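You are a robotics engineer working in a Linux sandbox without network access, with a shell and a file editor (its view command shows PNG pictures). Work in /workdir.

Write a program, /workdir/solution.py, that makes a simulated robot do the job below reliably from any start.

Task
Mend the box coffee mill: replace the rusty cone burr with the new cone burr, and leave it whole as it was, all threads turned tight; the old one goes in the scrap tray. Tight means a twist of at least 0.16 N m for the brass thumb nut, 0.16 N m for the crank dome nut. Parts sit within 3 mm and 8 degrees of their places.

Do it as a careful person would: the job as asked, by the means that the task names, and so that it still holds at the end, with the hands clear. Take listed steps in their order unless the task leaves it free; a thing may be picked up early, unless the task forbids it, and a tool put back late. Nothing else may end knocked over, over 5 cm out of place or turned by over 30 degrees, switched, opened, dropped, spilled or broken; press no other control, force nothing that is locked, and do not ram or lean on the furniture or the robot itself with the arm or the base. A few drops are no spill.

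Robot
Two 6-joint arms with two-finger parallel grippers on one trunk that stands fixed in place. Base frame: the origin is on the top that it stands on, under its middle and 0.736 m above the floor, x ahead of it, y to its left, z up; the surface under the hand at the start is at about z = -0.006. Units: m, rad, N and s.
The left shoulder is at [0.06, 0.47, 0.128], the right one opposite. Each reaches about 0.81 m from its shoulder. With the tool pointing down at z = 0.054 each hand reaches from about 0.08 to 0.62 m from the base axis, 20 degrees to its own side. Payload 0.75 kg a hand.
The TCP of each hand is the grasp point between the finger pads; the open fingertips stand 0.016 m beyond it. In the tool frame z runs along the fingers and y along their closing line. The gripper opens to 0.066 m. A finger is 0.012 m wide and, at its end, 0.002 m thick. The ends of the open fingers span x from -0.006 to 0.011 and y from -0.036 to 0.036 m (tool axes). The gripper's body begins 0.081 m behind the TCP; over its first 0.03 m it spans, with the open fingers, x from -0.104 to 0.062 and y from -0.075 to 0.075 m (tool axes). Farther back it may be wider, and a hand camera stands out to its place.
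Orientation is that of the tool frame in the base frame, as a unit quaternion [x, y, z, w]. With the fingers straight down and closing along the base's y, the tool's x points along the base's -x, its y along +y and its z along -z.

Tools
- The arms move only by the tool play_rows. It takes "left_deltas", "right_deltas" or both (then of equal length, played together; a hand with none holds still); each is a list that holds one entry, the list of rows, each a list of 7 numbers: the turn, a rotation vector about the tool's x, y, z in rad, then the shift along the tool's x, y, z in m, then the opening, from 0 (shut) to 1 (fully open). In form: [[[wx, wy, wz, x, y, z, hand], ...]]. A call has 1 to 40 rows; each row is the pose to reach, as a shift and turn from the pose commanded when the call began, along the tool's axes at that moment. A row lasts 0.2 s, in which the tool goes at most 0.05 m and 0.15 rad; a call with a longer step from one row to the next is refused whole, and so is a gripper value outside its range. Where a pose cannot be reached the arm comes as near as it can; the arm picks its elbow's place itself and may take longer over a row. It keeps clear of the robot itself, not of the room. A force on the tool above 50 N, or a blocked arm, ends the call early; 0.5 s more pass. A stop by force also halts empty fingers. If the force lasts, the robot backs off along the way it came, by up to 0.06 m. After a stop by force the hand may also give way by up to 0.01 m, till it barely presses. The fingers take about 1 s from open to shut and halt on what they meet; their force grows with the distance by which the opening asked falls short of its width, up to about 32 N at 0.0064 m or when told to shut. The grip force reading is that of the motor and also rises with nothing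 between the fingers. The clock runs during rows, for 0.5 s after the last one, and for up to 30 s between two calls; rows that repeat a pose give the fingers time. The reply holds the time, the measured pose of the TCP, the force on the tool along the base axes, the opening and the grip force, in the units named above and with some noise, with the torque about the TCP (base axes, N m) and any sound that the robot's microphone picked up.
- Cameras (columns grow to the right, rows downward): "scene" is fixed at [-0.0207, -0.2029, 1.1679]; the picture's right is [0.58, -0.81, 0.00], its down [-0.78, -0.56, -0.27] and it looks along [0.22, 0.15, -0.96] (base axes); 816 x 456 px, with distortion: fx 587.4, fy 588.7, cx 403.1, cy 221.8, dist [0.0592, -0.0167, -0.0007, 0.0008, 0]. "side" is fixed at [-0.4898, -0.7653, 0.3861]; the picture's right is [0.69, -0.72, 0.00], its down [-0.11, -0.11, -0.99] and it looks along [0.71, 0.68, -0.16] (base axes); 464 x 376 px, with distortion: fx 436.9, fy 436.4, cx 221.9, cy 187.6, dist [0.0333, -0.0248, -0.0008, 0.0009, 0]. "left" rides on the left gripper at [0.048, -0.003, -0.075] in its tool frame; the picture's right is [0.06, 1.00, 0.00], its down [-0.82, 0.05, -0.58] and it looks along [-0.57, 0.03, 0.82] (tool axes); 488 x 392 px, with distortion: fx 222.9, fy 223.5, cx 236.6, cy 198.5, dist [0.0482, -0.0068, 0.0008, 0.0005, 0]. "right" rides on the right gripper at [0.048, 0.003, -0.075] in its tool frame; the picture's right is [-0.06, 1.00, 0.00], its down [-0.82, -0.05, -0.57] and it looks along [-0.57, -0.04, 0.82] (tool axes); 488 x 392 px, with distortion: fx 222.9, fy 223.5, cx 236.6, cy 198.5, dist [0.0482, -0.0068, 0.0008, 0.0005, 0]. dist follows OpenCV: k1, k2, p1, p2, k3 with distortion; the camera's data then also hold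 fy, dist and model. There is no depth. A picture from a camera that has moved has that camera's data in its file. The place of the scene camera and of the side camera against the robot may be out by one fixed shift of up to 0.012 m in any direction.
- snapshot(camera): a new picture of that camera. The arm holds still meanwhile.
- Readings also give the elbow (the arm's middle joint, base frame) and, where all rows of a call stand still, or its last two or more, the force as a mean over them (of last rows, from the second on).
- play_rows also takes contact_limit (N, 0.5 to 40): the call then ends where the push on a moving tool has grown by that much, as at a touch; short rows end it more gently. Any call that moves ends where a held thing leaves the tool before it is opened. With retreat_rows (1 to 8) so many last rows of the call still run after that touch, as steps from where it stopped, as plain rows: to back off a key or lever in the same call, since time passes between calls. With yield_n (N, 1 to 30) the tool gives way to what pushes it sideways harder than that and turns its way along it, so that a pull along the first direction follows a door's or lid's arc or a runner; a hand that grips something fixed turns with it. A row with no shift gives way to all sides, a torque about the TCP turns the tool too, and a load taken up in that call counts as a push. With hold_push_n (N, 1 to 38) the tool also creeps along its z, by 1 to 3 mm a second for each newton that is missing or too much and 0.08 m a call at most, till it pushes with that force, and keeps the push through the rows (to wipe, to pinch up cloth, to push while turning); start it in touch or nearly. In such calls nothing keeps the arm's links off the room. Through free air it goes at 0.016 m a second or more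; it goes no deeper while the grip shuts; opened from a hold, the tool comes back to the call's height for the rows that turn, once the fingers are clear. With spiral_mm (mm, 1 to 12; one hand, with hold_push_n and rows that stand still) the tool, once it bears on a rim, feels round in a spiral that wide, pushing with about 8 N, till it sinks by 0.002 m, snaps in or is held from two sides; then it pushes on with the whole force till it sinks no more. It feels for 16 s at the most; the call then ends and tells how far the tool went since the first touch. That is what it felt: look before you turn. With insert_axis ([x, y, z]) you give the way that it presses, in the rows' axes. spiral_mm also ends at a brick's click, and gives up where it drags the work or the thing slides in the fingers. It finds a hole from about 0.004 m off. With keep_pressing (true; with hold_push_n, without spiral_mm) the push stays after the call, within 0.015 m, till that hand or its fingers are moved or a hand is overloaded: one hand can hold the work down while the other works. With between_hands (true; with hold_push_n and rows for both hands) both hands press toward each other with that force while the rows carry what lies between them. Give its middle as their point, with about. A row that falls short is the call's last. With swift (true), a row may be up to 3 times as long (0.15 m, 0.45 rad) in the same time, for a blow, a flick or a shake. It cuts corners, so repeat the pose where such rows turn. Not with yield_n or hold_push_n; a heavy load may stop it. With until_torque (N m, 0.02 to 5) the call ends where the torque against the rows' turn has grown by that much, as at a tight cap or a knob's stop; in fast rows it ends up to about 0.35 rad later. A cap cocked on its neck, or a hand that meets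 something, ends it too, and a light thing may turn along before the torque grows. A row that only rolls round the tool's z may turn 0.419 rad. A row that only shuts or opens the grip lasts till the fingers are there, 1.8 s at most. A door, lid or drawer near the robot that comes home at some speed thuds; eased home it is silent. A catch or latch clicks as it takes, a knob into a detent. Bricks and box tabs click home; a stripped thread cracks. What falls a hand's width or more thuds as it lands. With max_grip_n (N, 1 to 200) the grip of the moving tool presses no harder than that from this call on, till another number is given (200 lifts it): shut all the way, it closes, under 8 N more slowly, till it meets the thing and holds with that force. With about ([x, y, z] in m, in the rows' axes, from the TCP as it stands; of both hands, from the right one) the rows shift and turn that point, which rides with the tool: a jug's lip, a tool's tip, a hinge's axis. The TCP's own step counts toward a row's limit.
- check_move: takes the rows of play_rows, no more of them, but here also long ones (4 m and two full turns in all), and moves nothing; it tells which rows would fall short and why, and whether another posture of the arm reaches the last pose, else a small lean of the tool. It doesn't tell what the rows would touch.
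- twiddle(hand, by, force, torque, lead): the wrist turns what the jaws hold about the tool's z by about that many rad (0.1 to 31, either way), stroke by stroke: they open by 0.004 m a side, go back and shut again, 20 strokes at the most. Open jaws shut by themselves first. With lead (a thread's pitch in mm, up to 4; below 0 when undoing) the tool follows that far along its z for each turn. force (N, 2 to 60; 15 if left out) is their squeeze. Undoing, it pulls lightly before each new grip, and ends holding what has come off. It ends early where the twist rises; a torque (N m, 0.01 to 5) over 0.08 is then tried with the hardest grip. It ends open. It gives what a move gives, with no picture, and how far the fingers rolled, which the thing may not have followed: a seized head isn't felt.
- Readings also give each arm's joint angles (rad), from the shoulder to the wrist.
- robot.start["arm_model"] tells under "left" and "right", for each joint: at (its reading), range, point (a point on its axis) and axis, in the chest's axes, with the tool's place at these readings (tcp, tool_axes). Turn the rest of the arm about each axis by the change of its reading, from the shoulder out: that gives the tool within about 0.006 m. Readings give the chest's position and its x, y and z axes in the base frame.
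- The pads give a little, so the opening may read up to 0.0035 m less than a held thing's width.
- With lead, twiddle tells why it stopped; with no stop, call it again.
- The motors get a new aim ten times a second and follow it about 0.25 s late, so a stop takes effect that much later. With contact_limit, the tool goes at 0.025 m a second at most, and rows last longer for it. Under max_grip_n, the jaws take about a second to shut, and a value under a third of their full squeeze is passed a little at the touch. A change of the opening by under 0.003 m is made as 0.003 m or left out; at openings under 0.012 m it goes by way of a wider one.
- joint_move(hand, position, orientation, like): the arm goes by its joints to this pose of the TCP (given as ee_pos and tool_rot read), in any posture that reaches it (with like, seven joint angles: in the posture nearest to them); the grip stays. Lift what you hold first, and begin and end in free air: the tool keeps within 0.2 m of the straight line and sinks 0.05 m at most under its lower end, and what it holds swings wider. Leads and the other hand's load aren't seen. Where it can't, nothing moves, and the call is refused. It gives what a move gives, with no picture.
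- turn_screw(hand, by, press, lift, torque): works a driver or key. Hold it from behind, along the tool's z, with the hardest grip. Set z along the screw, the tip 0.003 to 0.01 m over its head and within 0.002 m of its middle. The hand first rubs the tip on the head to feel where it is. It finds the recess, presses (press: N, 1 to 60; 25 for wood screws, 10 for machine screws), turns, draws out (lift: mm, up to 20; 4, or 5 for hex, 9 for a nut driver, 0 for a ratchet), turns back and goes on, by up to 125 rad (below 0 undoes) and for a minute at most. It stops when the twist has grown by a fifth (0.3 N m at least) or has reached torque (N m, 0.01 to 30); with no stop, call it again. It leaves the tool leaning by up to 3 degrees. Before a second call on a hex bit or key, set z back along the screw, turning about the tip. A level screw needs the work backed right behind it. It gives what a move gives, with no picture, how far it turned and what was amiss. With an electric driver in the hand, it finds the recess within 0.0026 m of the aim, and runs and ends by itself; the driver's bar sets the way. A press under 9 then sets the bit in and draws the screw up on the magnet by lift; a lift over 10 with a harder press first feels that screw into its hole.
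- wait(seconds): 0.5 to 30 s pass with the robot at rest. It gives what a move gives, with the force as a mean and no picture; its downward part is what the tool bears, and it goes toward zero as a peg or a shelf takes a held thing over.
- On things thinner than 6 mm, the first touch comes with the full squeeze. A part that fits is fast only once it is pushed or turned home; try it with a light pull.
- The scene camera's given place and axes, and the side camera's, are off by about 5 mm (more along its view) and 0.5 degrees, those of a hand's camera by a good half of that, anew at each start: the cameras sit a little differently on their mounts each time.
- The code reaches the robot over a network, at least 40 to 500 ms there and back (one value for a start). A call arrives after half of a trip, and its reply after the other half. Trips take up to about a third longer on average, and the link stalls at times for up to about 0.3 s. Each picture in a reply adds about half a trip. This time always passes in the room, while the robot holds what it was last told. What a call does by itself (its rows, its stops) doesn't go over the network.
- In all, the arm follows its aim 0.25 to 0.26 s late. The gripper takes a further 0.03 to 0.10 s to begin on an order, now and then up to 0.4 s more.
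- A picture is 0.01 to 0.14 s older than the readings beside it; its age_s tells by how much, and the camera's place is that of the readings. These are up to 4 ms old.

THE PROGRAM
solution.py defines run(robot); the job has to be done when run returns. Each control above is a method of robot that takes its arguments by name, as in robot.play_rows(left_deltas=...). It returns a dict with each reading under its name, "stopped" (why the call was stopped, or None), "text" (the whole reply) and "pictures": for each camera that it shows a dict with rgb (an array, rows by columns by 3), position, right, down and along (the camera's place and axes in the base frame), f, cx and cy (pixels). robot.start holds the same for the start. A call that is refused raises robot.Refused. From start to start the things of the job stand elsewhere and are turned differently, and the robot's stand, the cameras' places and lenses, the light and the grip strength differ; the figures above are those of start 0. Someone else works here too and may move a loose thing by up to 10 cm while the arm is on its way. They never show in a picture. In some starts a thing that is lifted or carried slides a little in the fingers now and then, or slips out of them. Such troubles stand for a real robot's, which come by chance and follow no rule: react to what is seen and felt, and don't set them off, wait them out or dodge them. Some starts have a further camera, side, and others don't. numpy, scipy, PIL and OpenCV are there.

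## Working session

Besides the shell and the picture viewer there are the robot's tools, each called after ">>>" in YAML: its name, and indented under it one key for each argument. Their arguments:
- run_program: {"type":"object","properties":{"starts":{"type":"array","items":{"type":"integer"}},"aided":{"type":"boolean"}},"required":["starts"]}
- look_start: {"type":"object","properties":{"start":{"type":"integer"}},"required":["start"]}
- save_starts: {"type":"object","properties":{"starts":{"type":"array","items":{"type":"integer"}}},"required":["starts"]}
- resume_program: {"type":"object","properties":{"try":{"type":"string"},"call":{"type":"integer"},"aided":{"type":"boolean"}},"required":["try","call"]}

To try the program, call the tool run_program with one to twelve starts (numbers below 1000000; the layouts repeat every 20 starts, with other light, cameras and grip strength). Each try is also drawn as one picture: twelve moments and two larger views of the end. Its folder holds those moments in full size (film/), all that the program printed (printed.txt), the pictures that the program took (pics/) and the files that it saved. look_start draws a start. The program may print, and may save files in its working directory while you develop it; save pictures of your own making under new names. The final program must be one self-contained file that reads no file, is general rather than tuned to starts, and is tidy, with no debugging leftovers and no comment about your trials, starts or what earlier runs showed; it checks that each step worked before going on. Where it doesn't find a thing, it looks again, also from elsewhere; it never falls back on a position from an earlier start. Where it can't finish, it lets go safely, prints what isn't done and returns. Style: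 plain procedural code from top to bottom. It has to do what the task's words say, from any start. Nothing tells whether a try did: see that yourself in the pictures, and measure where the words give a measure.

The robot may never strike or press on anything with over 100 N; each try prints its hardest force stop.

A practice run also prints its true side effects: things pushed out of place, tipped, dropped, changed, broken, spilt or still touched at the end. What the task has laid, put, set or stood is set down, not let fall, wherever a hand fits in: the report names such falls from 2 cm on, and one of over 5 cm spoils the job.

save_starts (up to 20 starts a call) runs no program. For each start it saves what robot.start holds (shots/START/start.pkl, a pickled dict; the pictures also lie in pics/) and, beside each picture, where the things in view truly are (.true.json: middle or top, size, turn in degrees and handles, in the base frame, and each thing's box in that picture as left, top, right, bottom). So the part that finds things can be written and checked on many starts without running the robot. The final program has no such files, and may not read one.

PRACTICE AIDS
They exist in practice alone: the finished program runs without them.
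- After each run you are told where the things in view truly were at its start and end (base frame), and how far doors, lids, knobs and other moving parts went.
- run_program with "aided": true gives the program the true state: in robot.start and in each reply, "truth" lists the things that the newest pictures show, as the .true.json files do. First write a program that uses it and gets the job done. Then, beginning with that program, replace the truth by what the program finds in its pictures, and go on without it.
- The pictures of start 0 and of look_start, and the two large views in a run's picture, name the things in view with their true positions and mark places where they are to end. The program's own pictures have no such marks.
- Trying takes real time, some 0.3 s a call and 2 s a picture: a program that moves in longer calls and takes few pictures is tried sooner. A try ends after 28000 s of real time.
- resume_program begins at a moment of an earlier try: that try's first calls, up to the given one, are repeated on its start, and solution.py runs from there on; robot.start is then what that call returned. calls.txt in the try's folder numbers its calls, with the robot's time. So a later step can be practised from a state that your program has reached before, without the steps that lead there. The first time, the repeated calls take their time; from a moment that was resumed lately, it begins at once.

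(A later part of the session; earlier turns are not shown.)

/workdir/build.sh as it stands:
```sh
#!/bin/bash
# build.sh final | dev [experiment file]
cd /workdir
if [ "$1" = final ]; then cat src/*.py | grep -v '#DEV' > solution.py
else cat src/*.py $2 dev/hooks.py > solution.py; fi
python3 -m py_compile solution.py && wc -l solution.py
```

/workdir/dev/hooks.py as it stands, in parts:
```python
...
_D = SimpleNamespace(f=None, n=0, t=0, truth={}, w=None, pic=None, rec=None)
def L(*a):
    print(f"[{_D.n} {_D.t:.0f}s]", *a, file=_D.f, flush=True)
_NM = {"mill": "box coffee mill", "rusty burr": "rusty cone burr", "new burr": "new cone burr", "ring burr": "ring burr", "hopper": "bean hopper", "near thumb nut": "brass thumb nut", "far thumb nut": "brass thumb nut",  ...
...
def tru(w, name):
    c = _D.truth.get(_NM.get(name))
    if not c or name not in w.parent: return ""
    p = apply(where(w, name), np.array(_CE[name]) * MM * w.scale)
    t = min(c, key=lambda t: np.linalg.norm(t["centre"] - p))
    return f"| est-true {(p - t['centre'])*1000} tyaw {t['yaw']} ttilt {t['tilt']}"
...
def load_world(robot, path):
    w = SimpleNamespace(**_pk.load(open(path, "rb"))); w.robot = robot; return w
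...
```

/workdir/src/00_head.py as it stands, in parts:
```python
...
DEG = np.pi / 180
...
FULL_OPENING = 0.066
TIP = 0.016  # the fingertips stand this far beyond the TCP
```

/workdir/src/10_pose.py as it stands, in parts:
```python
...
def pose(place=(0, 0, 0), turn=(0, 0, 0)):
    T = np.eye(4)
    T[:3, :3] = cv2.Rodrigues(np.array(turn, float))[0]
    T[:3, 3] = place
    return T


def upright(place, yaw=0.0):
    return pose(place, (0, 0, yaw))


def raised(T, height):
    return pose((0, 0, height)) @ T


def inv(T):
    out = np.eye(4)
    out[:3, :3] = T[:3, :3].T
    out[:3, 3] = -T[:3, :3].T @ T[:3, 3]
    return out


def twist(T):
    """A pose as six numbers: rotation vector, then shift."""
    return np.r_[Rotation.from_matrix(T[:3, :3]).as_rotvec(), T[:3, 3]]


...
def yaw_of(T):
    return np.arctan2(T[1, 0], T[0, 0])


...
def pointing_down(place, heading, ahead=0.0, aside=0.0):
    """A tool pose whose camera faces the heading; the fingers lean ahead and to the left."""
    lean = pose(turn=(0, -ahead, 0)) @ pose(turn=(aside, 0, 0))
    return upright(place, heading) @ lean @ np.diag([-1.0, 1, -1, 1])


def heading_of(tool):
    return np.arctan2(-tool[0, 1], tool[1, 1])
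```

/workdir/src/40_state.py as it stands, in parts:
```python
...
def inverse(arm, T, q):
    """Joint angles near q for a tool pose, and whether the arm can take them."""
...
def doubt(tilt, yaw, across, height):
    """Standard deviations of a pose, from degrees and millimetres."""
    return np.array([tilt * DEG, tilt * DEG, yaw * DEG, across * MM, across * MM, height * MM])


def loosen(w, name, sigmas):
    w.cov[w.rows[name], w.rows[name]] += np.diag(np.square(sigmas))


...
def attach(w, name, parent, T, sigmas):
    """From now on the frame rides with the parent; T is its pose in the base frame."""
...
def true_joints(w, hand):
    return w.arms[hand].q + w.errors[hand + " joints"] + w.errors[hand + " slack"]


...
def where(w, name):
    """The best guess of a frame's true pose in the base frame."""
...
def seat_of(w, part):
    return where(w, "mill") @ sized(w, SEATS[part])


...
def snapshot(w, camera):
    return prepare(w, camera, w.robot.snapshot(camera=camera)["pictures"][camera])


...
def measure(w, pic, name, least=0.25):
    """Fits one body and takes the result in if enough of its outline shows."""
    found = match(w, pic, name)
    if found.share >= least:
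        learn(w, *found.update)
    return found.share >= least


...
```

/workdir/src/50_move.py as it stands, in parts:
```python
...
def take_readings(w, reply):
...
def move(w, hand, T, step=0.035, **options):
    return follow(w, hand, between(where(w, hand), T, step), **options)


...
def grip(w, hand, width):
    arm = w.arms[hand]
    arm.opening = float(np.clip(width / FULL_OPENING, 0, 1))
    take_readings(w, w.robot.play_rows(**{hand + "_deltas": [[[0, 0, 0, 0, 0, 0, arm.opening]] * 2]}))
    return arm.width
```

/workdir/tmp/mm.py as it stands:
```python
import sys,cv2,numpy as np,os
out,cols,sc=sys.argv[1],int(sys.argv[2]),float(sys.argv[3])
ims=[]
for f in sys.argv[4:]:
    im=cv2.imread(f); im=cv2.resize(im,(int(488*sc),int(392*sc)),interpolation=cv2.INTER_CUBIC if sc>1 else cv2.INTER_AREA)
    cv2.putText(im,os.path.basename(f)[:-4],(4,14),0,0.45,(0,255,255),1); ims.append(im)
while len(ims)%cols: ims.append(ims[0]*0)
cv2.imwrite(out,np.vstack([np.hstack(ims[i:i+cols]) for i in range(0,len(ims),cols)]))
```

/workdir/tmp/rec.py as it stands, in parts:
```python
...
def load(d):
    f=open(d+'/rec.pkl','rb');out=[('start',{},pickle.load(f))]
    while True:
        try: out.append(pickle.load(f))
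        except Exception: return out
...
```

```bash
cd /workdir && sed -n '20,24p;44,52p' runs/004_start4/calls.txt | cut -c1-150; python3 - <<'EOF'
import sys; sys.path.insert(0,'tmp'); import rec
R=rec.load('runs/004_start4')
print(R[0][2]['arm_model']['left']['range'])
for t in R[38][2]['truth']: print(t)
EOF
```

```text
20 30.2 s play_rows
21 31.6 s play_rows
22 32.6 s play_rows
23 33.6 s play_rows
24 33.9 s snapshot
[[-3.05433, 3.05433], [-1.81514, 1.22173], [0.0, 0.0], [0.03491, 3.10669], [-3.05433, 3.05433], [-1.8326, 2.19911], [-3.05433, 3.05433]]
{'name': 'new cone burr', 'centre': [0.472, 0.077, 0.009], 'size': [0.033, 0.033, 0.032], 'yaw': 8.0, 'tilt': 0, 'foot_top_z': [-0.007, 0.025]}
{'name': 'ring burr', 'centre': [0.272, 0.018, 0.103], 'size': [0.054, 0.054, 0.023], 'yaw': -81.0, 'tilt': 0, 'foot_top_z': [0.092, 0.114]}
{'name': 'bean hopper', 'centre': [0.272, 0.018, 0.122], 'size': [0.174, 0.08, 0.068], 'yaw': -36.0, 'tilt': 0, 'foot_top_z': [0.088, 0.156]}
{'name': 'mill crank', 'centre': [0.226, 0.011, 0.184], 'size': [0.117, 0.025, 0.04], 'yaw': -171.0, 'tilt': 0, 'foot_top_z': [0.164, 0.204]}
{'name': 'brass thumb nut', 'centre': [0.21, 0.064, 0.127], 'size': [0.026, 0.025, 0.014], 'yaw': 110.0, 'tilt': 0, 'foot_top_z': [0.12, 0.134]}
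{'name': 'brass thumb nut', 'centre': [0.335, -0.028, 0.127], 'size': [0.026, 0.025, 0.014], 'yaw': -135.0, 'tilt': 0, 'foot_top_z': [0.119, 0.134]}
{'name': 'crank dome nut', 'centre': [0.272, 0.018, 0.186], 'size': [0.026, 0.025, 0.019], 'yaw': -81.0, 'tilt': 0, 'foot_top_z': [0.176, 0.195]}
{'name': 'rusty cone burr', 'centre': [0.272, 0.018, 0.108], 'size': [0.033, 0.033, 0.032], 'yaw': -81.0, 'tilt': 0, 'foot_top_z': [0.092, 0.124]}
{'name': 'scrap', 'top': [0.24, 0.332, -0.004], 'size': [0.1, 0.084], 'yaw': -42.0}
{'name': 'box coffee mill', 'centre': [0.272, 0.018, 0.09], 'size': [0.155, 0.155, 0.194], 'yaw': -81.0, 'tilt': 0, 'foot_top_z': [-0.007, 0.187]}
{'name': 'box mill drawer', 'centre': [0.257, 0.016, 0.022], 'handles': [[0.194, 0.006, 0.029]], 'moves': 'slides', 'axis': [-0.99, -0.15, 0.0], 'now': 0.0, 'shut_open': [0.0, 0.077]}
{'name': 'burr card', 'centre': [0.305, -0.26, -0.005], 'size': [0.08, 0.1, 0.004], 'yaw': -81.0, 'tilt': 0, 'foot_top_z': [-0.007, -0.003]}
{'name': 'water flask', 'centre': [0.014, 0.12, 0.031], 'size': [0.075, 0.075, 0.077], 'yaw': -90.0, 'tilt': 0, 'foot_top_z': [-0.007, 0.07]}
{'name': 'scrap tray', 'centre': [0.24, 0.332, 0.006], 'size': [0.106, 0.09, 0.026], 'yaw': -42.0, 'tilt': 0, 'foot_top_z': [-0.007, 0.019]}
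{'name': 'coffee mill leaflet', 'centre': [0.594, -0.202, 0.119], 'size': [0.4, 0.183, 0.252], 'yaw': -85.0, 'tilt': 0, 'foot_top_z': [-0.007, 0.245]}
```

View /workdir/runs/004_start4/ov/0038_l.jpg

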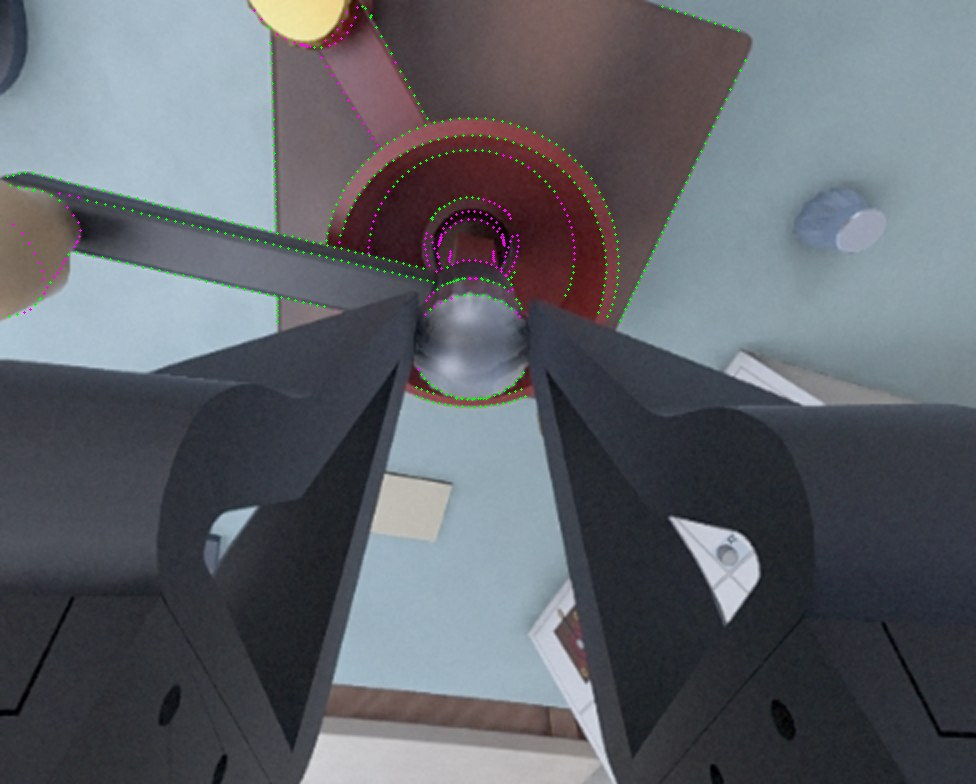

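```bash
cd /workdir && cat >> src/50_move.py <<'EOF'
def roll(w, hand, angle, step=0.4, **options):
    """Turns the wrist alone; a positive angle is clockwise seen from above."""
    count = int(abs(angle) / step) + 1
    rows = [[0, 0, angle * i / count, 0, 0, 0, w.arms[hand].opening] for i in range(1, count + 1)]
    return take_readings(w, w.robot.play_rows(**{hand + "_deltas": [rows]}, **options))


EOF
cat > dev/e3.py <<'EOF'
def run(robot):
    w = load_world(robot, "/workdir/runs/004_start4/st/0036.pkl"); h = "left"
    g = lambda up=0: pointing_down(where(w, "dome nut")[:3, 3] + (0, 0, 0.002 * w.scale + TIP + up), heading_of(where(w, h)))
    roll(w, h, 1.2)
    move(w, h, g()); move(w, h, g())
    for i in range(10):
        L("miss", twist(inv(g()) @ where(w, h)) * [57.3, 57.3, 57.3, 1e3, 1e3, 1e3])
        grip(w, h, 0); roll(w, h, -2.5, 0.25)
        loosen(w, "mill", doubt(0, 3, 2, 0)); pic = snapshot(w, h); measure(w, pic, "mill"); L(tru(w, "dome nut"), _D.truth["crank dome nut"])
        grip(w, h, 0.036); roll(w, h, 2.5)
EOF
./build.sh dev dev/e3.py
```

```text
791 solution.py
```

>>> resume_program:
  try: "runs/004_start4"
  call: 36
  aided: true

```text
start 4: the program ran to its end; ended at 138 s after 53 calls; force stops 0; side effects: none; picture: runs/006_start4/film.png
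truly, at the start (base frame, m): new cone burr middle [0.472, 0.077, 0.009], turned 8.0 degrees; ring burr middle [0.272, 0.018, 0.103], turned -81.0 degrees; bean hopper middle [0.272, 0.018, 0.122], turned -36.0 degrees; mill crank middle [0.226, 0.011, 0.184], turned -171.0 degrees; brass thumb nut middle [0.21, 0.064, 0.127], turned 110.0 degrees; brass thumb nut middle [0.335, -0.028, 0.127], turned -135.0 degrees; crank dome nut middle [0.272, 0.018, 0.186], turned -81.0 degrees; rusty cone burr middle [0.272, 0.018, 0.108], turned -81.0 degrees; scrap top [0.24, 0.332, -0.004], turned -42.0 degrees; box coffee mill middle [0.272, 0.018, 0.09], turned -81.0 degrees; scrap tray middle [0.24, 0.332, 0.006], turned -42.0 degrees; box mill drawer middle [0.257, 0.016, 0.022], slid to 0.0 (shut 0.0, open 0.077); burr card middle [0.305, -0.26, -0.005], turned -81.0 degrees; water flask middle [0.014, 0.12, 0.031], turned -90.0 degrees
truly, at the end (base frame, m): new cone burr middle [0.472, 0.077, 0.009], turned 8.0 degrees; ring burr middle [0.273, 0.017, 0.103], turned -81.0 degrees; bean hopper middle [0.273, 0.017, 0.122], turned -36.0 degrees; mill crank middle [0.225, 0.011, 0.179], turned -171.0 degrees; brass thumb nut middle [0.21, 0.063, 0.127], turned 110.0 degrees; brass thumb nut middle [0.335, -0.028, 0.127], turned -135.0 degrees; crank dome nut middle [0.272, 0.018, 0.19], turned -97.0 degrees; rusty cone burr middle [0.273, 0.017, 0.108], turned -81.0 degrees; scrap top [0.24, 0.332, -0.004], turned -42.0 degrees; box coffee mill middle [0.272, 0.018, 0.09], turned -81.0 degrees; box mill drawer middle [0.258, 0.015, 0.022], slid to 0.0 (shut 0.0, open 0.077); burr card middle [0.305, -0.26, -0.005], turned -81.0 degrees; water flask middle [0.014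, 0.12, 0.031], turned -90.0 degrees; scrap tray middle [0.24, 0.332, 0.006], turned -42.0 degrees; coffee mill leaflet middle [0.594, -0.202, 0.119], turned -85.0 degrees
truly, parts that move: box mill drawer slides from 0 (shut) to 77 (open) mm: 0 at the start, 0 to 0 on the way, 0 at the end
```

```bash
cd /workdir && ls runs; cut -c1-230 $(ls -d runs/* | tail -1)/log.txt | grep -v "play_rows l 2 \|play_rows l 7 "
```

```text
002_start4
003_start1
003_start16
003_start18
003_start4
004_start4
005_start4
006_start4
[1 47s]   . play_rows l 3 [ 0.   0.  68.8  0.   0.   0. ]  p [271.3  30.  204. ] F [-6.2, 11.1, -4.9] Tz -0.03 w 0.04 q6 -1.29 
[2 48s]   . play_rows l 1 [-0.1 -0.4 -0.1 -0.4  1.8  7.2]  p [271.8  27.2 198. ] F [1.4, -4.2, 4.2] Tz 0.0 w 0.04 q6 -1.304 
[3 49s]   . play_rows l 1 [-0.4  0.3  0.1  1.5  0.3 -5.1]  p [272.3  28.5 198.3] F [-4.7, 6.5, -3.6] Tz -0.01 w 0.04 q6 -1.304 
[3 49s] miss [ 0.2 -0.1 -0.   0.5 -0.4  1.4]
[5 54s]   . play_rows l 11 [   0.     0.  -143.2    0.     0.     0. ]  p [270.7  27.4 198.9] F [-8.6, 15.1, -3.2] Tz -0.03 w 0.0245 q6 1.19 
[6 54s] see l mill OK 0.51 chi 0.7 [ 0.1 -0.1 -0.2 -0.7 -0.2  0.2] [271.8  19.   -6.5] yaw 8.4 lean [0. 0.] s 1.029 | est-true [-0.2  1.   0.4] tyaw -81.0 ttilt 0
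[6 54s] | est-true [-0.2  1.   0.1] tyaw 61.0 ttilt 0 [{'name': 'crank dome nut', 'centre': [0.272, 0.018, 0.186], 'size': [0.026, 0.025, 0.019], 'yaw': 61.0, 'tilt': 0, 'foot_top_z': [0.177, 0.196]}]
[8 58s] miss [-0.1  0.  -0.   1.2  1.3  0.3]
[10 62s]   . play_rows l 11 [   0.     0.  -143.2    0.     0.     0. ]  p [271.1  27.4 200.5] F [1.5, -2.5, 5.7] Tz -0.03 w 0.0245 q6 1.187 
[11 62s] see l mill OK 0.52 chi 0.6 [ 0.   0.1 -0.  -0.5 -0.2  0.1] [271.9  18.7  -6.5] yaw 8.4 lean [0. 0.] s 1.028 | est-true [-0.1  0.7  0.4] tyaw -81.0 ttilt 0
[11 62s] | est-true [-0.1  0.7 -0.9] tyaw -156.0 ttilt 0 [{'name': 'crank dome nut', 'centre': [0.272, 0.018, 0.187], 'size': [0.026, 0.025, 0.019], 'yaw': -156.0, 'tilt': 0, 'foot_top_z': [0.177, 0.196]}]
[13 67s] miss [0.1 0.3 0.  1.7 0.5 0.6]
[15 71s]   . play_rows l 11 [   0.     0.  -143.2    0.     0.     0. ]  p [270.3  27.4 200. ] F [-0.3, -0.2, 4.3] Tz -0.06 w 0.0245 q6 1.189 
[16 71s] see l mill OK 0.50 chi 0.5 [ 0.   0.1 -0.  -0.4  0.1  0.1] [271.9  18.6  -6.4] yaw 8.4 lean [0. 0.] s 1.028 | est-true [-0.1  0.6  0.4] tyaw -81.0 ttilt 0
[16 71s] | est-true [-0.1  0.6 -0.9] tyaw -14.0 ttilt 0 [{'name': 'crank dome nut', 'centre': [0.272, 0.018, 0.187], 'size': [0.026, 0.025, 0.019], 'yaw': -14.0, 'tilt': 0, 'foot_top_z': [0.177, 0.197]}]
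[18 76s] miss [-0.1  0.1 -0.   1.4  0.7 -0.2]
[20 80s]   . play_rows l 11 [   0.     0.  -143.2    0.     0.     0. ]  p [270.9  27.5 200.5] F [-3.3, 7.5, -0.4] Tz -0.02 w 0.0245 q6 1.19 
[21 80s] see l mill OK 0.51 chi 0.9 [-0.1  0.2 -0.1 -0.6 -0.   0. ] [272.   18.9  -6.5] yaw 8.2 lean [0. 0.] s 1.028 | est-true [-0.   0.9  0.4] tyaw -81.0 ttilt 0
[21 80s] | est-true [-0.   0.9 -0.9] tyaw 129.0 ttilt 0 [{'name': 'crank dome nut', 'centre': [0.272, 0.018, 0.187], 'size': [0.026, 0.025, 0.019], 'yaw': 129.0, 'tilt': 0, 'foot_top_z': [0.178, 0.197]}]
[23 84s] miss [-0.5  0.1 -0.   0.2  1.6 -1.6]
[25 89s]   . play_rows l 11 [   0.     0.  -143.2    0.     0.     0. ]  p [272.1  27.6 201.4] F [-4.1, 8.4, -0.3] Tz -0.04 w 0.0245 q6 1.189 
[26 89s] see l mill OK 0.50 chi 0.7 [-0.1  0.2 -0.1 -0.4 -0.2  0. ] [272.1  19.   -6.5] yaw 8.2 lean [0. 0.] s 1.028 | est-true [0.1 1.  0.3] tyaw -81.0 ttilt 0
[26 89s] | est-true [ 0.1  1.  -2. ] tyaw -89.0 ttilt 0 [{'name': 'crank dome nut', 'centre': [0.272, 0.018, 0.188], 'size': [0.026, 0.025, 0.019], 'yaw': -89.0, 'tilt': 0, 'foot_top_z': [0.178, 0.197]}]
[28 93s] miss [-0.3  0.2 -0.   0.3  1.3 -1.6]
[30 98s]   . play_rows l 11 [   0.     0.  -143.2    0.     0.     0. ]  p [271.7  27.5 200.5] F [1.2, -3.1, 6.9] Tz 0.0 w 0.0245 q6 1.189 
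[31 98s] see l mill OK 0.47 chi 1.2 [-0.   0.3 -0.  -0.7 -0.2 -0.1] [272.4  18.9  -6.6] yaw 8.1 lean [0. 0.] s 1.028 | est-true [0.4 0.9 0.3] tyaw -81.0 ttilt 0
[31 98s] | est-true [ 0.4  0.9 -2. ] tyaw 54.0 ttilt 0 [{'name': 'crank dome nut', 'centre': [0.272, 0.018, 0.188], 'size': [0.026, 0.025, 0.019], 'yaw': 54.0, 'tilt': 0, 'foot_top_z': [0.179, 0.198]}]
[33 102s] miss [-0.1  0.2 -0.  -0.1  0.7  0. ]
[35 106s]   . play_rows l 11 [   0.     0.  -143.2    0.     0.     0. ]  p [272.   27.5 200.4] F [3.2, -6.3, 9.6] Tz 0.01 w 0.0245 q6 1.189 
[36 106s] see l mill OK 0.46 chi 0.9 [-0.   0.2 -0.  -0.8  0.   0. ] [272.3  18.9  -6.6] yaw 8.1 lean [0. 0.] s 1.028 | est-true [0.3 0.9 0.3] tyaw -81.0 ttilt 0
[36 106s] | est-true [ 0.3  0.9 -3. ] tyaw -164.0 ttilt 0 [{'name': 'crank dome nut', 'centre': [0.272, 0.018, 0.189], 'size': [0.026, 0.025, 0.019], 'yaw': -164.0, 'tilt': 0, 'foot_top_z': [0.179, 0.198]}]
[38 111s] miss [-0.   0.3 -0.   0.7  0.4 -2.5]
[40 116s]   . play_rows l 11 [   0.     0.  -143.2    0.     0.     0. ]  p [271.2  27.4 202.5] F [3.6, -8.7, 12.0] Tz -0.06 w 0.0245 q6 1.189 
[41 116s] see l mill OK 0.45 chi 0.6 [ 0.   0.1 -0.1 -0.5 -0.1 -0.1] [272.4  18.7  -6.6] yaw 8.0 lean [0. 0.] s 1.028 | est-true [0.4 0.7 0.3] tyaw -81.0 ttilt 0
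[41 116s] | est-true [ 0.4  0.7 -3.1] tyaw -22.0 ttilt 0 [{'name': 'crank dome nut', 'centre': [0.272, 0.018, 0.189], 'size': [0.026, 0.025, 0.019], 'yaw': -22.0, 'tilt': 0, 'foot_top_z': [0.179, 0.199]}]
[43 120s] miss [-0.4  0.1 -0.   1.1  0.8 -2.2]
[45 124s]   . play_rows l 11 [   0.     0.  -143.2    0.     0.     0. ]  p [271.1  27.2 201.9] F [-1.4, 0.0, 1.6] Tz -0.02 w 0.0243 q6 1.189 
[46 124s] see l mill OK 0.44 chi 0.5 [ 0.   0.1  0.  -0.4  0.1 -0.1] [272.4  18.6  -6.7] yaw 8.0 lean [0. 0.] s 1.028 | est-true [0.4 0.6 0.2] tyaw -81.0 ttilt 0
[46 124s] | est-true [ 0.4  0.6 -3.1] tyaw 121.0 ttilt 0 [{'name': 'crank dome nut', 'centre': [0.272, 0.018, 0.189], 'size': [0.026, 0.025, 0.019], 'yaw': 121.0, 'tilt': 0, 'foot_top_z': [0.18, 0.199]}]
[48 129s] miss [-0.6  0.2 -0.   0.9  0.9 -1.8]
[50 133s]   . play_rows l 11 [   0.     0.  -143.2    0.     0.     0. ]  p [271.3  27.2 201.9] F [-5.5, 9.9, 0.4] Tz -0.1 w 0.024 q6 1.192 
[51 133s] see l mill OK 0.44 chi 0.8 [ 0.1  0.2  0.  -0.7  0.1 -0. ] [272.5  18.4  -6.7] yaw 8.0 lean [0. 0.] s 1.028 | est-true [0.5 0.4 0.2] tyaw -81.0 ttilt 0
[51 133s] | est-true [ 0.5  0.4 -4.1] tyaw -97.0 ttilt 0 [{'name': 'crank dome nut', 'centre': [0.272, 0.018, 0.19], 'size': [0.026, 0.025, 0.019], 'yaw': -97.0, 'tilt': 0, 'foot_top_z': [0.18, 0.199]}]
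[53 137s] real 176.87849020957947 cpu 2.5509228960000003
```

```bash
cd /workdir && tail -2 runs/006_start4/calls.txt; head -3 runs/006_start4/calls.txt; cat > dev/e3.py <<'EOF'
def run(robot):
    w = load_world(robot, "/workdir/runs/006_start4/st/0051.pkl"); h = "left"; take_readings(w, robot.start); w.arms[h].opening = 0.55
    g = lambda up=0: pointing_down(where(w, "dome nut")[:3, 3] + (0, 0, 0.004 * w.scale + TIP + up), heading_of(where(w, h)))
    roll(w, h, 0.5)
    for i in range(12):
        up = 0.004 + 0.00056 * i
        if i % 2 == 0: move(w, h, g(up))
        L("miss", twist(inv(g(up)) @ where(w, h)) * [57.3, 57.3, 57.3, 1e3, 1e3, 1e3])
        grip(w, h, 0); roll(w, h, -3.5, 0.4)
        grip(w, h, 0.036)
        pic = snapshot(w, h); t = _D.truth["crank dome nut"][0]; L(t["centre"], t["foot_top_z"], t["yaw"], t["tilt"], _D.truth["mill crank"][0]["tilt"])
        roll(w, h, 3.5)
EOF
./build.sh dev dev/e3.py
```

```text
88 135.2 s play_rows
89 137.4 s play_rows
1 2.1 s play_rows
2 2.5 s snapshot
3 4.8 s play_rows
793 solution.py
```

>>> resume_program:
  try: "runs/006_start4"
  call: 89
  aided: true

```text
start 4: the program ran to its end; ended at 249 s after 67 calls; force stops 0; side effects: none; picture: runs/007_start4/film.png
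truly, at the start (base frame, m): new cone burr middle [0.472, 0.077, 0.009], turned 8.0 degrees; ring burr middle [0.272, 0.018, 0.103], turned -81.0 degrees; bean hopper middle [0.272, 0.018, 0.122], turned -36.0 degrees; mill crank middle [0.226, 0.011, 0.184], turned -171.0 degrees; brass thumb nut middle [0.21, 0.064, 0.127], turned 110.0 degrees; brass thumb nut middle [0.335, -0.028, 0.127], turned -135.0 degrees; crank dome nut middle [0.272, 0.018, 0.186], turned -81.0 degrees; rusty cone burr middle [0.272, 0.018, 0.108], turned -81.0 degrees; scrap top [0.24, 0.332, -0.004], turned -42.0 degrees; box coffee mill middle [0.272, 0.018, 0.09], turned -81.0 degrees; scrap tray middle [0.24, 0.332, 0.006], turned -42.0 degrees; box mill drawer middle [0.257, 0.016, 0.022], slid to 0.0 (shut 0.0, open 0.077); burr card middle [0.305, -0.26, -0.005], turned -81.0 degrees; water flask middle [0.014, 0.12, 0.031], turned -90.0 degrees
truly, at the end (base frame, m): new cone burr middle [0.472, 0.077, 0.009], turned 8.0 degrees; ring burr middle [0.273, 0.017, 0.103], turned -81.0 degrees; bean hopper middle [0.273, 0.017, 0.122], turned -36.0 degrees; mill crank middle [0.225, 0.011, 0.179], turned -171.0 degrees; brass thumb nut middle [0.21, 0.063, 0.127], turned 110.0 degrees; brass thumb nut middle [0.335, -0.028, 0.127], turned -135.0 degrees; crank dome nut middle [0.272, 0.018, 0.191], turned 149.0 degrees; rusty cone burr middle [0.273, 0.017, 0.108], turned -81.0 degrees; scrap top [0.24, 0.332, -0.004], turned -42.0 degrees; box coffee mill middle [0.272, 0.018, 0.09], turned -81.0 degrees; box mill drawer middle [0.258, 0.015, 0.022], slid to 0.0 (shut 0.0, open 0.077); burr card middle [0.305, -0.26, -0.005], turned -81.0 degrees; water flask middle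 [0.014, 0.12, 0.031], turned -90.0 degrees; scrap tray middle [0.24, 0.332, 0.006], turned -42.0 degrees; coffee mill leaflet middle [0.594, -0.202, 0.119], turned -85.0 degrees
truly, parts that move: box mill drawer slides from 0 (shut) to 77 (open) mm: 0 at the start, 0 to 0 on the way, 0 at the end
```

```bash
cd /workdir && cut -c1-230 $(ls -d runs/* | tail -1)/log.txt | grep -v "play_rows l 2 \|play_rows l 1 \| 200.5 "
```

```text
[2 140s] miss [ 0.1 -0.2 -0.   1.  -0.9  1.2]
[4 144s]   . play_rows l 9 [   0.     0.  -200.5    0.     0.     0. ]  p [271.4  27.  206. ] F [-2.6, 3.8, -0.2] Tz -0.02 w 0.0235 q6 1.686 
[6 145s] [0.272, 0.018, 0.19] [0.181, 0.2] 103.0 0 7
[7 148s] miss [ 0.  -0.4 -0.   0.7 -0.3  0.9]
[9 152s]   . play_rows l 9 [   0.     0.  -200.5    0.     0.     0. ]  p [271.8  27.2 206.2] F [-3.9, 7.3, 0.4] Tz 0.0 w 0.0245 q6 1.684 
[11 154s] [0.272, 0.018, 0.191] [0.181, 0.201] -57.0 0 7
[13 158s] miss [ 0.4  0.2  0.  -0.5 -0.8 -0.6]
[15 162s]   . play_rows l 9 [   0.     0.  -200.5    0.     0.     0. ]  p [272.5  27.9 208.8] F [-6.4, 10.9, 0.9] Tz 0.03 w 0.0238 q6 1.695 
[17 163s] [0.272, 0.018, 0.191] [0.182, 0.201] 142.0 0 7
[18 166s] miss [ 0.3  0.3  0.  -0.8  0.2  1.4]
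[20 170s]   . play_rows l 9 [   0.     0.  -200.5    0.     0.     0. ]  p [272.4  27.5 206.2] F [2.1, -0.2, 2.7] Tz 0.02 w 0.0245 q6 1.696 
[22 172s] [0.272, 0.017, 0.191] [0.182, 0.201] -16.0 0 7
[24 176s] miss [ 0.2 -0.2 -0.   0.8 -0.8 -2. ]
[26 180s]   . play_rows l 9 [   0.     0.  -200.5    0.     0.     0. ]  p [271.5  27.5 210. ] F [-0.6, 0.7, 0.3] Tz -0.02 w 0.024 q6 1.686 
[28 181s] [0.272, 0.018, 0.191] [0.182, 0.201] -177.0 0 7
[29 184s] miss [ 0.3 -0.4 -0.   0.5 -1.   1. ]
[31 188s]   . play_rows l 9 [   0.     0.  -200.5    0.     0.     0. ]  p [272.2  27.9 208. ] F [4.1, -7.9, 3.1] Tz -0.03 w 0.024 q6 1.684 
[33 190s] [0.272, 0.017, 0.191] [0.182, 0.201] 31.0 0 7
[35 194s] miss [0.  0.2 0.  1.4 0.3 1.4]
[37 198s]   . play_rows l 9 [   0.     0.  -200.5    0.     0.     0. ]  p [270.9  26.3 207.9] F [1.4, -1.8, 1.1] Tz 0.01 w 0.0245 q6 1.696 
[39 200s] [0.273, 0.017, 0.191] [0.182, 0.201] -127.0 0 7
[40 203s] miss [-0.5  0.6 -0.  -0.7  1.6 -2.4]
[42 207s]   . play_rows l 9 [   0.     0.  -200.5    0.     0.     0. ]  p [271.8  27.2 213.3] F [-0.7, 2.3, 3.0] Tz 0.0 w 0.0235 q6 1.7 
[44 208s] [0.273, 0.018, 0.191] [0.182, 0.201] 68.0 0 7
[46 212s] miss [ 0.1  0.2  0.  -1.3 -1.4 -2.1]
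[48 216s]   . play_rows l 9 [   0.     0.  -200.5    0.     0.     0. ]  p [273.7  28.1 212.2] F [2.9, -1.9, 7.2] Tz 0.0 w 0.0245 q6 1.688 
[50 218s] [0.273, 0.017, 0.191] [0.182, 0.201] -92.0 0 7
[51 221s] miss [ 0.1 -0.3 -0.   1.3 -0.7 -0.7]
[53 226s]   . play_rows l 9 [   0.     0.  -200.5    0.     0.     0. ]  p [271.5  27.  211.7] F [-0.1, -1.1, 1.5] Tz -0.02 w 0.0238 q6 1.693 
[55 227s] [0.273, 0.018, 0.191] [0.182, 0.201] 108.0 0 7
[57 231s] miss [ 0.2  0.1  0.  -0.1  0.7  3.2]
[59 235s]   . play_rows l 9 [   0.     0.  -200.5    0.     0.     0. ]  p [272.3  27.4 205.8] F [5.5, -9.6, 4.1] Tz 0.04 w 0.0245 q6 1.691 
[61 237s] [0.272, 0.017, 0.191] [0.182, 0.201] -51.0 0 7
[62 240s] miss [ 0.5  0.3  0.  -1.   0.4  6.7]
[64 244s]   . play_rows l 9 [   0.     0.  -200.5    0.     0.     0. ]  p [272.4  28.  205.3] F [8.7, -15.4, 8.0] Tz 0.0 w 0.0243 q6 1.693 
[66 245s] [0.272, 0.018, 0.191] [0.182, 0.201] 149.0 0 7
[67 249s] real 197.96908926963806 cpu 0.629631178
```

```bash
cd /workdir && tail -1 runs/007_start4/calls.txt; cat > dev/common.py <<'EOF'
def T_(name):
    return [(t["centre"], t["foot_top_z"], t["yaw"], t["tilt"]) for t in _D.truth.get(_NM[name], [])]
def view(w, h, point, heading, ahead, dist, name="mill"):
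    T = pointing_down(point, heading, ahead) @ pose((0, 0, -dist))
    if not inverse(w.arms[h], T, true_joints(w, h))[1]: L("view out of reach"); return
    move(w, h, T); pic = snapshot(w, h); measure(w, pic, name); return pic
def descend(w, h, aim, heights=(0.02, 0.01, 0.004, 0.001, 0)):
    for up in heights:
        T = raised(aim(), up); T[2, 3] = min(T[2, 3], where(w, h)[2, 3] + (1 if up == heights[0] else 0))
        move(w, h, T)
    L("miss", twist(inv(aim()) @ where(w, h)) * [57.3, 57.3, 57.3, 1e3, 1e3, 1e3])
def up_to(w, h, z, step=0.035):
    T = where(w, h); T[2, 3] = z; move(w, h, T, step)
def park(w, h, part, xy, width, turn=0):
    up_to(w, h, 0.26)
    held = inv(where(w, part)) @ where(w, h)
    goal = upright((*xy, where(w, "table")[2, 3]), yaw_of(where(w, part)) + turn) @ held
    T = goal.copy(); T[2, 3] = 0.26; move(w, h, T); snapshot(w, h); L("carried", T_(part))
    descend(w, h, lambda: goal)
    grip(w, h, width); attach(w, part, "table", upright(where(w, part)[:3, 3] * (1, 1, 0) + where(w, "table")[:3, 3], yaw_of(where(w, part))), doubt(0, 3, 3, 0))
    move(w, h, raised(where(w, h), 0.05)); measure(w, snapshot(w, h), part); L("parked", T_(part)); up_to(w, h, 0.26)
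EOF
cat dev/common.py - > dev/e4.py <<'EOF'
def run(robot):
    w = load_world(robot, "/workdir/runs/007_start4/st/0066.pkl"); h = "left"; take_readings(w, robot.start); w.arms[h].opening = 0.55
    grip(w, h, 0); attach(w, "dome nut", h, raised(where(w, "dome nut"), 0.006), doubt(2, 0, 1, 1))
    move(w, h, raised(where(w, h), 0.04), 0.004); snapshot(w, h); L(T_("dome nut"), T_("mill"))
    c = where(w, "mill")[:3, 3]
    view(w, "right", c + (0, 0, 0.2), 1.3, 0.9, 0.075)
    park(w, h, "dome nut", (0.38, 0.25), 0.04, 1.0)
    view(w, "right", c + (0, 0, 0.18), 1.3, 0.9, 0.05); view(w, "right", c + (0, 0, 0.19), 1.3, 0.2, 0.04); view(w, "right", c + (0, -0.05, 0.2), 1.3, 0.9, 0.1)
    m = where(w, "mill"); yaw = yaw_of(m)
    attach(w, "crank", "mill", seat_of(w, "crank") @ pose((0, 0, 0.001), (0, 7 * DEG, 0)), doubt(2, 5, 1, 1))
    g = lambda: where(w, "crank") @ pointing_down((0.03, 0, TIP - 0.002), np.pi)
    w.arms[h].opening = 0.4
    T = g(); T[2, 3] = 0.26; move(w, h, T); pic = snapshot(w, h); measure(w, pic, "mill"); measure(w, pic, "crank")
    descend(w, h, g); grip(w, h, 0); attach(w, "crank", h, where(w, "crank"), doubt(3, 2, 1, 1)); measure(w, snapshot(w, h), "crank"); L(T_("crank"))
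    move(w, h, raised(where(w, h), 0.05), 0.004); measure(w, snapshot(w, h), "crank"); L(T_("crank"), T_("mill"))
    view(w, "right", c + (0, 0, 0.2), 1.3, 1.0, 0.075)
    park(w, h, "crank", (0.25, 0.19), 0.03)
    view(w, "right", c + (0, 0, 0.18), 1.3, 1.0, 0.05); view(w, "right", c + (0, 0, 0.19), 0.8, 0.6, 0.04); view(w, "right", c + (0, 0, 0.19), 1.3, 0.0, 0.03); view(w, "right", c + (0, -0.05, 0.2), 1.3, 0.9, 0.1)
EOF
./build.sh dev dev/e4.py
```

```text
156 248.6 s play_rows
820 solution.py
```

>>> resume_program:
  try: "runs/007_start4"
  call: 156
  aided: true

```text
start 4: the program ran to its end; ended at 324 s after 56 calls; force stops 0; side effects: none; picture: runs/008_start4/film.png
truly, at the start (base frame, m): new cone burr middle [0.472, 0.077, 0.009], turned 8.0 degrees; ring burr middle [0.272, 0.018, 0.103], turned -81.0 degrees; bean hopper middle [0.272, 0.018, 0.122], turned -36.0 degrees; mill crank middle [0.226, 0.011, 0.184], turned -171.0 degrees; brass thumb nut middle [0.21, 0.064, 0.127], turned 110.0 degrees; brass thumb nut middle [0.335, -0.028, 0.127], turned -135.0 degrees; crank dome nut middle [0.272, 0.018, 0.186], turned -81.0 degrees; rusty cone burr middle [0.272, 0.018, 0.108], turned -81.0 degrees; scrap top [0.24, 0.332, -0.004], turned -42.0 degrees; box coffee mill middle [0.272, 0.018, 0.09], turned -81.0 degrees; scrap tray middle [0.24, 0.332, 0.006], turned -42.0 degrees; box mill drawer middle [0.257, 0.016, 0.022], slid to 0.0 (shut 0.0, open 0.077); burr card middle [0.305, -0.26, -0.005], turned -81.0 degrees; water flask middle [0.014, 0.12, 0.031], turned -90.0 degrees
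truly, at the end (base frame, m): new cone burr middle [0.472, 0.077, 0.009], turned 8.0 degrees; ring burr middle [0.273, 0.017, 0.103], turned -81.0 degrees; bean hopper middle [0.273, 0.017, 0.122], turned -36.0 degrees; mill crank middle [0.204, 0.178, 0.013], turned -171.0 degrees; brass thumb nut middle [0.21, 0.063, 0.127], turned 110.0 degrees; brass thumb nut middle [0.335, -0.028, 0.127], turned -136.0 degrees; crank dome nut middle [0.377, 0.251, 0.002], turned -153.0 degrees; rusty cone burr middle [0.273, 0.017, 0.108], turned -81.0 degrees; scrap top [0.24, 0.332, -0.004], turned -42.0 degrees; box coffee mill middle [0.272, 0.018, 0.09], turned -81.0 degrees; box mill drawer middle [0.258, 0.015, 0.022], slid to 0.0 (shut 0.0, open 0.077); burr card middle [0.305, -0.26, -0.005], turned -81.0 degrees; scrap tray middle [0.24, 0.332, 0.006], turned -42.0 degrees; water flask middle [0.014, 0.12, 0.031], turned -90.0 degrees; coffee mill leaflet middle [0.594, -0.202, 0.119], turned -85.0 degrees
truly, parts that move: box mill drawer slides from 0 (shut) to 77 (open) mm: 0 at the start, 0 to 0 on the way, 0 at the end
```

```bash
cd /workdir && d=$(ls -d runs/* | tail -1); cut -c1-200 $d/log.txt | grep -v "play_rows l 2 \|play_rows l 1 \|play_rows r"; python3 tmp/mm.py tmp/m.jpg 4 1 $d/ov/*.jpg
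```

```text
[2 253s]   . play_rows l 11 [  0.1   0.2   0.9  -1.9  -0.2 -39.2]  p [271.   28.9 250.5] F [-7.5, 14.5, -7.9] Tz 0.05 w 0.024 q6 -1.801 
[3 253s] [([0.272, 0.018, 0.235], [0.225, 0.245], 148.0, 0)] [([0.272, 0.018, 0.09], [-0.007, 0.187], -81.0, 0)]
[5 256s] see r mill OK 0.34 chi 0.5 [ 0.   0.2  0.6 -0.2 -0.5 -0.5] [273.5  18.4  -6.9] yaw 8.7 lean [0. 0.] s 1.029 | est-true [ 1.5  0.4 -0. ] tyaw -81.0 ttilt 0
[7 260s]   . play_rows l 9 [  -2.    -1.8  -58.8  143.4 -198.8   -8.4]  p [372.5 252.2 261.6] F [9.3, -6.0, 4.6] Tz 0.04 w 0.024 q6 -1.328 
[8 260s] carried [([0.375, 0.249, 0.248], [0.238, 0.257], -154.0, 1)]
[9 263s]   . play_rows l 7 [ -0.1   1.7  -2.5  17.2  15.  228.6]  p [375.9 253.8  43. ] F [1.9, -1.3, 3.3] Tz 0.03 w 0.024 q6 -1.326 
[13 267s] miss [ 0.3  0.1 -0.4 -0.2 -0.5  1.2]
[16 270s] see l dome nut OK 0.40 chi 1.6 [-0.1 -0.  -0.1  3.9 -4.1 -0.1] [382.9 251.8  -6.9] yaw 65.8 lean [0. 0.]  | est-true [5.9 0.8 0.7] tyaw -153.0 ttilt 0
[16 270s] parked [([0.377, 0.251, 0.002], [-0.007, 0.012], -153.0, 0)]
[17 272s]   . play_rows l 6 [   1.    -0.2    2.8   -9.7  -14.  -196. ]  p [369.9 252.7 268.2] F [-7.2, 5.0, -5.5] Tz 0.01 w 0.04 q6 -1.316 
[19 274s] see r mill OK 0.37 chi 0.6 [-0.   0.   0.   0.1  0.1 -0.2] [272.5  18.9  -7.2] yaw 8.8 lean [0. 0.] s 1.031 | est-true [ 0.5  0.9 -0.1] tyaw -81.0 ttilt 0
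[21 276s] see r mill OK 0.46 chi 1.1 [ 0.2 -0.1  0.1  0.4  0.7 -0.3] [272.3  18.8  -7.3] yaw 8.9 lean [0. 0.] s 1.031 | est-true [ 0.3  0.8 -0.2] tyaw -81.0 ttilt 0
[23 279s] see r mill OK 0.45 chi 0.9 [-0.   0.  -0.1  0.2  0.2 -0.7] [272.7  19.2  -7.1] yaw 8.9 lean [0. 0.] s 1.030 | est-true [ 0.7  1.2 -0.1] tyaw -81.0 ttilt 0
[24 284s]   . play_rows l 18 [  -8.8   -2.4 -119.6 -257.1  -45.    22.1]  p [240.6  23.7 263.4] F [-5.6, 15.4, -8.7] Tz -0.05 w 0.026 q6 1.363 
[25 284s] see l mill OK 0.60 chi 1.6 [-0.  -0.2 -0.3  0.7 -0.4  0.7] [272.9  19.   -7.2] yaw 8.8 lean [0. 0.] s 1.030 | est-true [ 0.9  1.  -0.1] tyaw -81.0 ttilt 0
[25 284s] see l crank OK 0.55 chi 0.8 [ 0.7 -0.8  0.5  0.1 -0.4 -0.5] [272.8  19.5 164.4] yaw -170.8 lean [-6.2 -0.2]  | est-true [-0.4  0.9  0.3] tyaw -171.0 ttilt 7
[30 290s] miss [ 0.1 -0.1 -0.1  0.2 -0.1 -1.3]
[32 292s] see l crank OK 0.54 chi 1.6 [-1.  -1.4 -0.1  1.6 -0.3  0.3] [271.3  19.2 164.4] yaw -170.9 lean [-4.7 -0.9]  | est-true [-1.5  1.4  1.5] tyaw -171.0 ttilt 7
[32 292s] [([0.225, 0.01, 0.179], [0.151, 0.206], -171.0, 7)]
[33 295s]   . play_rows l 13 [  0.4  -0.2   1.   -2.2  -0.3 -53.5]  p [242.9  23.8 225.2] F [-6.0, 12.9, -8.2] Tz -0.04 w 0.0127 q6 1.389 
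[34 295s] see l crank OK 0.57 chi 0.5 [ 0.1 -0.1 -0.   0.1  0.   0.1] [272.8  19.7 211.9] yaw -170.5 lean [-4.5 -1. ]  | est-true [-0.9  1.6  2.2] tyaw -170.0 ttilt 7
[34 295s] [([0.226, 0.01, 0.226], [0.199, 0.253], -170.0, 7)] [([0.272, 0.018, 0.09], [-0.007, 0.187], -81.0, 0)]
[36 297s] see r mill OK 0.53 chi 1.1 [ 0.   0.1  0.1 -0.6 -0.   0.2] [273.   19.   -7.4] yaw 8.8 lean [0. 0.] s 1.031 | est-true [ 1.   1.  -0.2] tyaw -81.0 ttilt 0
[38 301s]   . play_rows l 5 [  1.7   5.2  -0.9   1.2 171.3   1.6]  p [211.2 190.  260.8] F [4.1, -7.9, 1.8] Tz 0.01 w 0.0127 q6 1.248 
[39 301s] carried [([0.196, 0.179, 0.263], [0.24, 0.285], -171.0, 3)]
[40 304s]   . play_rows l 7 [ -1.5  -1.3  -3.2 -22.    4.8 235.7]  p [220.5 193.7  33.2] F [1.8, -0.1, 2.7] Tz 0.03 w 0.0127 q6 1.246 
[44 308s] miss [ 0.2 -0.1 -0.1  0.2 -0.8 -3.6]
[47 310s] see l crank OK 0.58 chi 1.8 [-0.1 -0.1 -0.9 -0.1 -6.1 -0.2] [251.5 185.8  -6.9] yaw -171.7 lean [0. 0.]  | est-true [1.1 1.  0.2] tyaw -171.0 ttilt 0
[47 310s] parked [([0.204, 0.178, 0.013], [-0.007, 0.033], -171.0, 0)]
[48 313s]   . play_rows l 7 [  -0.2    0.8    2.8   11.4    0.7 -209.1]  p [219.8 188.4 264.2] F [-3.0, 4.5, -4.1] Tz -0.02 w 0.03 q6 1.225 
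[50 314s] see r mill OK 0.49 chi 0.7 [-0.1  0.1 -0.1 -0.3 -0.2 -0.3] [272.9  18.9  -6.7] yaw 8.8 lean [0. 0.] s 1.031 | est-true [0.9 0.9 0.4] tyaw -81.0 ttilt 0
[52 317s] see r mill OK 0.48 chi 1.0 [ 0.1  0.1  0.  -0.7  0.3  0.3] [272.9  18.9  -6.8] yaw 8.9 lean [0. 0.] s 1.031 | est-true [0.9 0.9 0.3] tyaw -81.0 ttilt 0
[54 320s] see r mill OK 0.60 chi 1.5 [ 0.2 -0.   0.1 -0.4 -0.4 -0.5] [272.6  18.4  -6.9] yaw 8.9 lean [0. 0.] s 1.030 | est-true [0.6 0.4 0.2] tyaw -81.0 ttilt 0
[56 323s] see r mill OK 0.59 chi 0.6 [-0.   0.1 -0.1 -0.3  0.1 -0.3] [272.7  18.5  -6.8] yaw 8.8 lean [0. 0.] s 1.030 | est-true [0.7 0.5 0.2] tyaw -81.0 ttilt 0
[56 323s] real 87.19123411178589 cpu 2.258935912
```

View /workdir/tmp/m.jpg

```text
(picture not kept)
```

```bash
cd /workdir && tail -1 runs/008_start4/calls.txt; cat >> dev/common.py <<'EOF'
def strokes(w, h, angle, count, width):
    n = int(abs(angle) / 0.41) + 1; op = width / FULL_OPENING
    turns = [angle * i / n for i in range(n + 1)]
    rows = [[0, 0, a, 0, 0, 0, 0] for a in turns] + [[0, 0, a, 0, 0, 0, op] for a in turns[::-1]]
    w.arms[h].opening = op
    return take_readings(w, w.robot.play_rows(**{h + "_deltas": [rows * count]}))
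EOF
cat dev/common.py - > dev/e5.py <<'EOF'
def run(robot):
    w = load_world(robot, "/workdir/runs/008_start4/st/0056.pkl"); h = "left"; take_readings(w, robot.start)
    c = where(w, "mill")[:3, 3]
    move(w, "right", pointing_down((0.25, -0.28, 0.28), 0.8))
    for part, xy in (("near thumb nut", (0.36, 0.33)), ("far thumb nut", (0.44, 0.31))):
        head = yaw_of(where(w, "mill")) - 45 * DEG - 0.8
        g = lambda up=0: pointing_down(where(w, part)[:3, 3] + (0, 0, 0.005 * w.scale + TIP + up), head) @ pose((-0.001, 0, 0))
        w.arms[h].opening = 0.5
        T = g(); T[2, 3] = 0.26; move(w, h, T); measure(w, snapshot(w, h), "mill"); move(w, h, g(0.03)); measure(w, snapshot(w, h), "mill")
        descend(w, h, g)
        for i in range(9):
            strokes(w, h, -1.6, 3, 0.033)
            loosen(w, "mill", doubt(0, 1, 1, 0)); measure(w, snapshot(w, h), "mill"); L(T_(part))
            up = min(i + 1, 8) * 0.00076
            L("miss", twist(inv(g(up)) @ where(w, h)) * [57.3, 57.3, 57.3, 1e3, 1e3, 1e3]); move(w, h, g(up))
        roll(w, h, -0.8); grip(w, h, 0); attach(w, part, h, raised(where(w, part), 0.006), doubt(2, 0, 1, 1)); measure(w, snapshot(w, h), part)
        move(w, h, raised(where(w, h), 0.03), 0.004, max_grip_n=5); measure(w, snapshot(w, h), part); L(T_(part), T_("mill"))
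        move(w, h, raised(where(w, h), 0.02), max_grip_n=200)
        park(w, h, part, xy, 0.04)
EOF
./build.sh dev dev/e5.py; python3 - <<'EOF'
import pickle
t=pickle.load(open('/workdir/tmp/truth.pkl','rb'))
print([ (round((t[s]['new cone burr']['yaw']-t[s]['box coffee mill']['yaw'])) if 'new cone burr' in t[s] and 'box coffee mill' in t[s] else None) for s in range(20)])
EOF
```

```text
212 323.5 s snapshot
827 solution.py
[263, -69, 264, 25, 89, -30, -58, -15, -74, 212, -48, 217, 231, 274, 21, 256, 119, -14, 207, 141]
```

>>> resume_program:
  try: "runs/008_start4"
  call: 212
  aided: true

```text
start 4: the program ran to its end; ended at 589 s after 109 calls; force stops 0; side effects: none; picture: runs/009_start4/film.png
truly, at the start (base frame, m): new cone burr middle [0.472, 0.077, 0.009], turned 8.0 degrees; ring burr middle [0.272, 0.018, 0.103], turned -81.0 degrees; bean hopper middle [0.272, 0.018, 0.122], turned -36.0 degrees; mill crank middle [0.226, 0.011, 0.184], turned -171.0 degrees; brass thumb nut middle [0.21, 0.064, 0.127], turned 110.0 degrees; brass thumb nut middle [0.335, -0.028, 0.127], turned -135.0 degrees; crank dome nut middle [0.272, 0.018, 0.186], turned -81.0 degrees; rusty cone burr middle [0.272, 0.018, 0.108], turned -81.0 degrees; scrap top [0.24, 0.332, -0.004], turned -42.0 degrees; box coffee mill middle [0.272, 0.018, 0.09], turned -81.0 degrees; scrap tray middle [0.24, 0.332, 0.006], turned -42.0 degrees; box mill drawer middle [0.257, 0.016, 0.022], slid to 0.0 (shut 0.0, open 0.077); burr card middle [0.305, -0.26, -0.005], turned -81.0 degrees; water flask middle [0.014, 0.12, 0.031], turned -90.0 degrees
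truly, at the end (base frame, m): new cone burr middle [0.472, 0.077, 0.009], turned 8.0 degrees; ring burr middle [0.268, 0.02, 0.103], turned -81.0 degrees; bean hopper middle [0.267, 0.021, 0.122], turned -37.0 degrees; mill crank middle [0.204, 0.178, 0.013], turned -171.0 degrees; brass thumb nut middle [0.356, 0.331, 0.0], turned -16.0 degrees; brass thumb nut middle [0.437, 0.311, 0.0], turned 174.0 degrees; crank dome nut middle [0.377, 0.251, 0.002], turned -153.0 degrees; rusty cone burr middle [0.267, 0.021, 0.108], turned -82.0 degrees; scrap top [0.24, 0.332, -0.004], turned -42.0 degrees; burr card middle [0.305, -0.26, -0.005], turned -81.0 degrees; scrap tray middle [0.24, 0.332, 0.006], turned -42.0 degrees; box coffee mill middle [0.267, 0.021, 0.09], turned -82.0 degrees; box mill drawer middle [0.252, 0.019, 0.022], slid to 0.0 (shut 0.0, open 0.077); coffee mill leaflet middle [0.594, -0.202, 0.119], turned -85.0 degrees
truly, parts that move: box mill drawer slides from 0 (shut) to 77 (open) mm: 0 at the start, 0 to 0 on the way, 0 at the end
```

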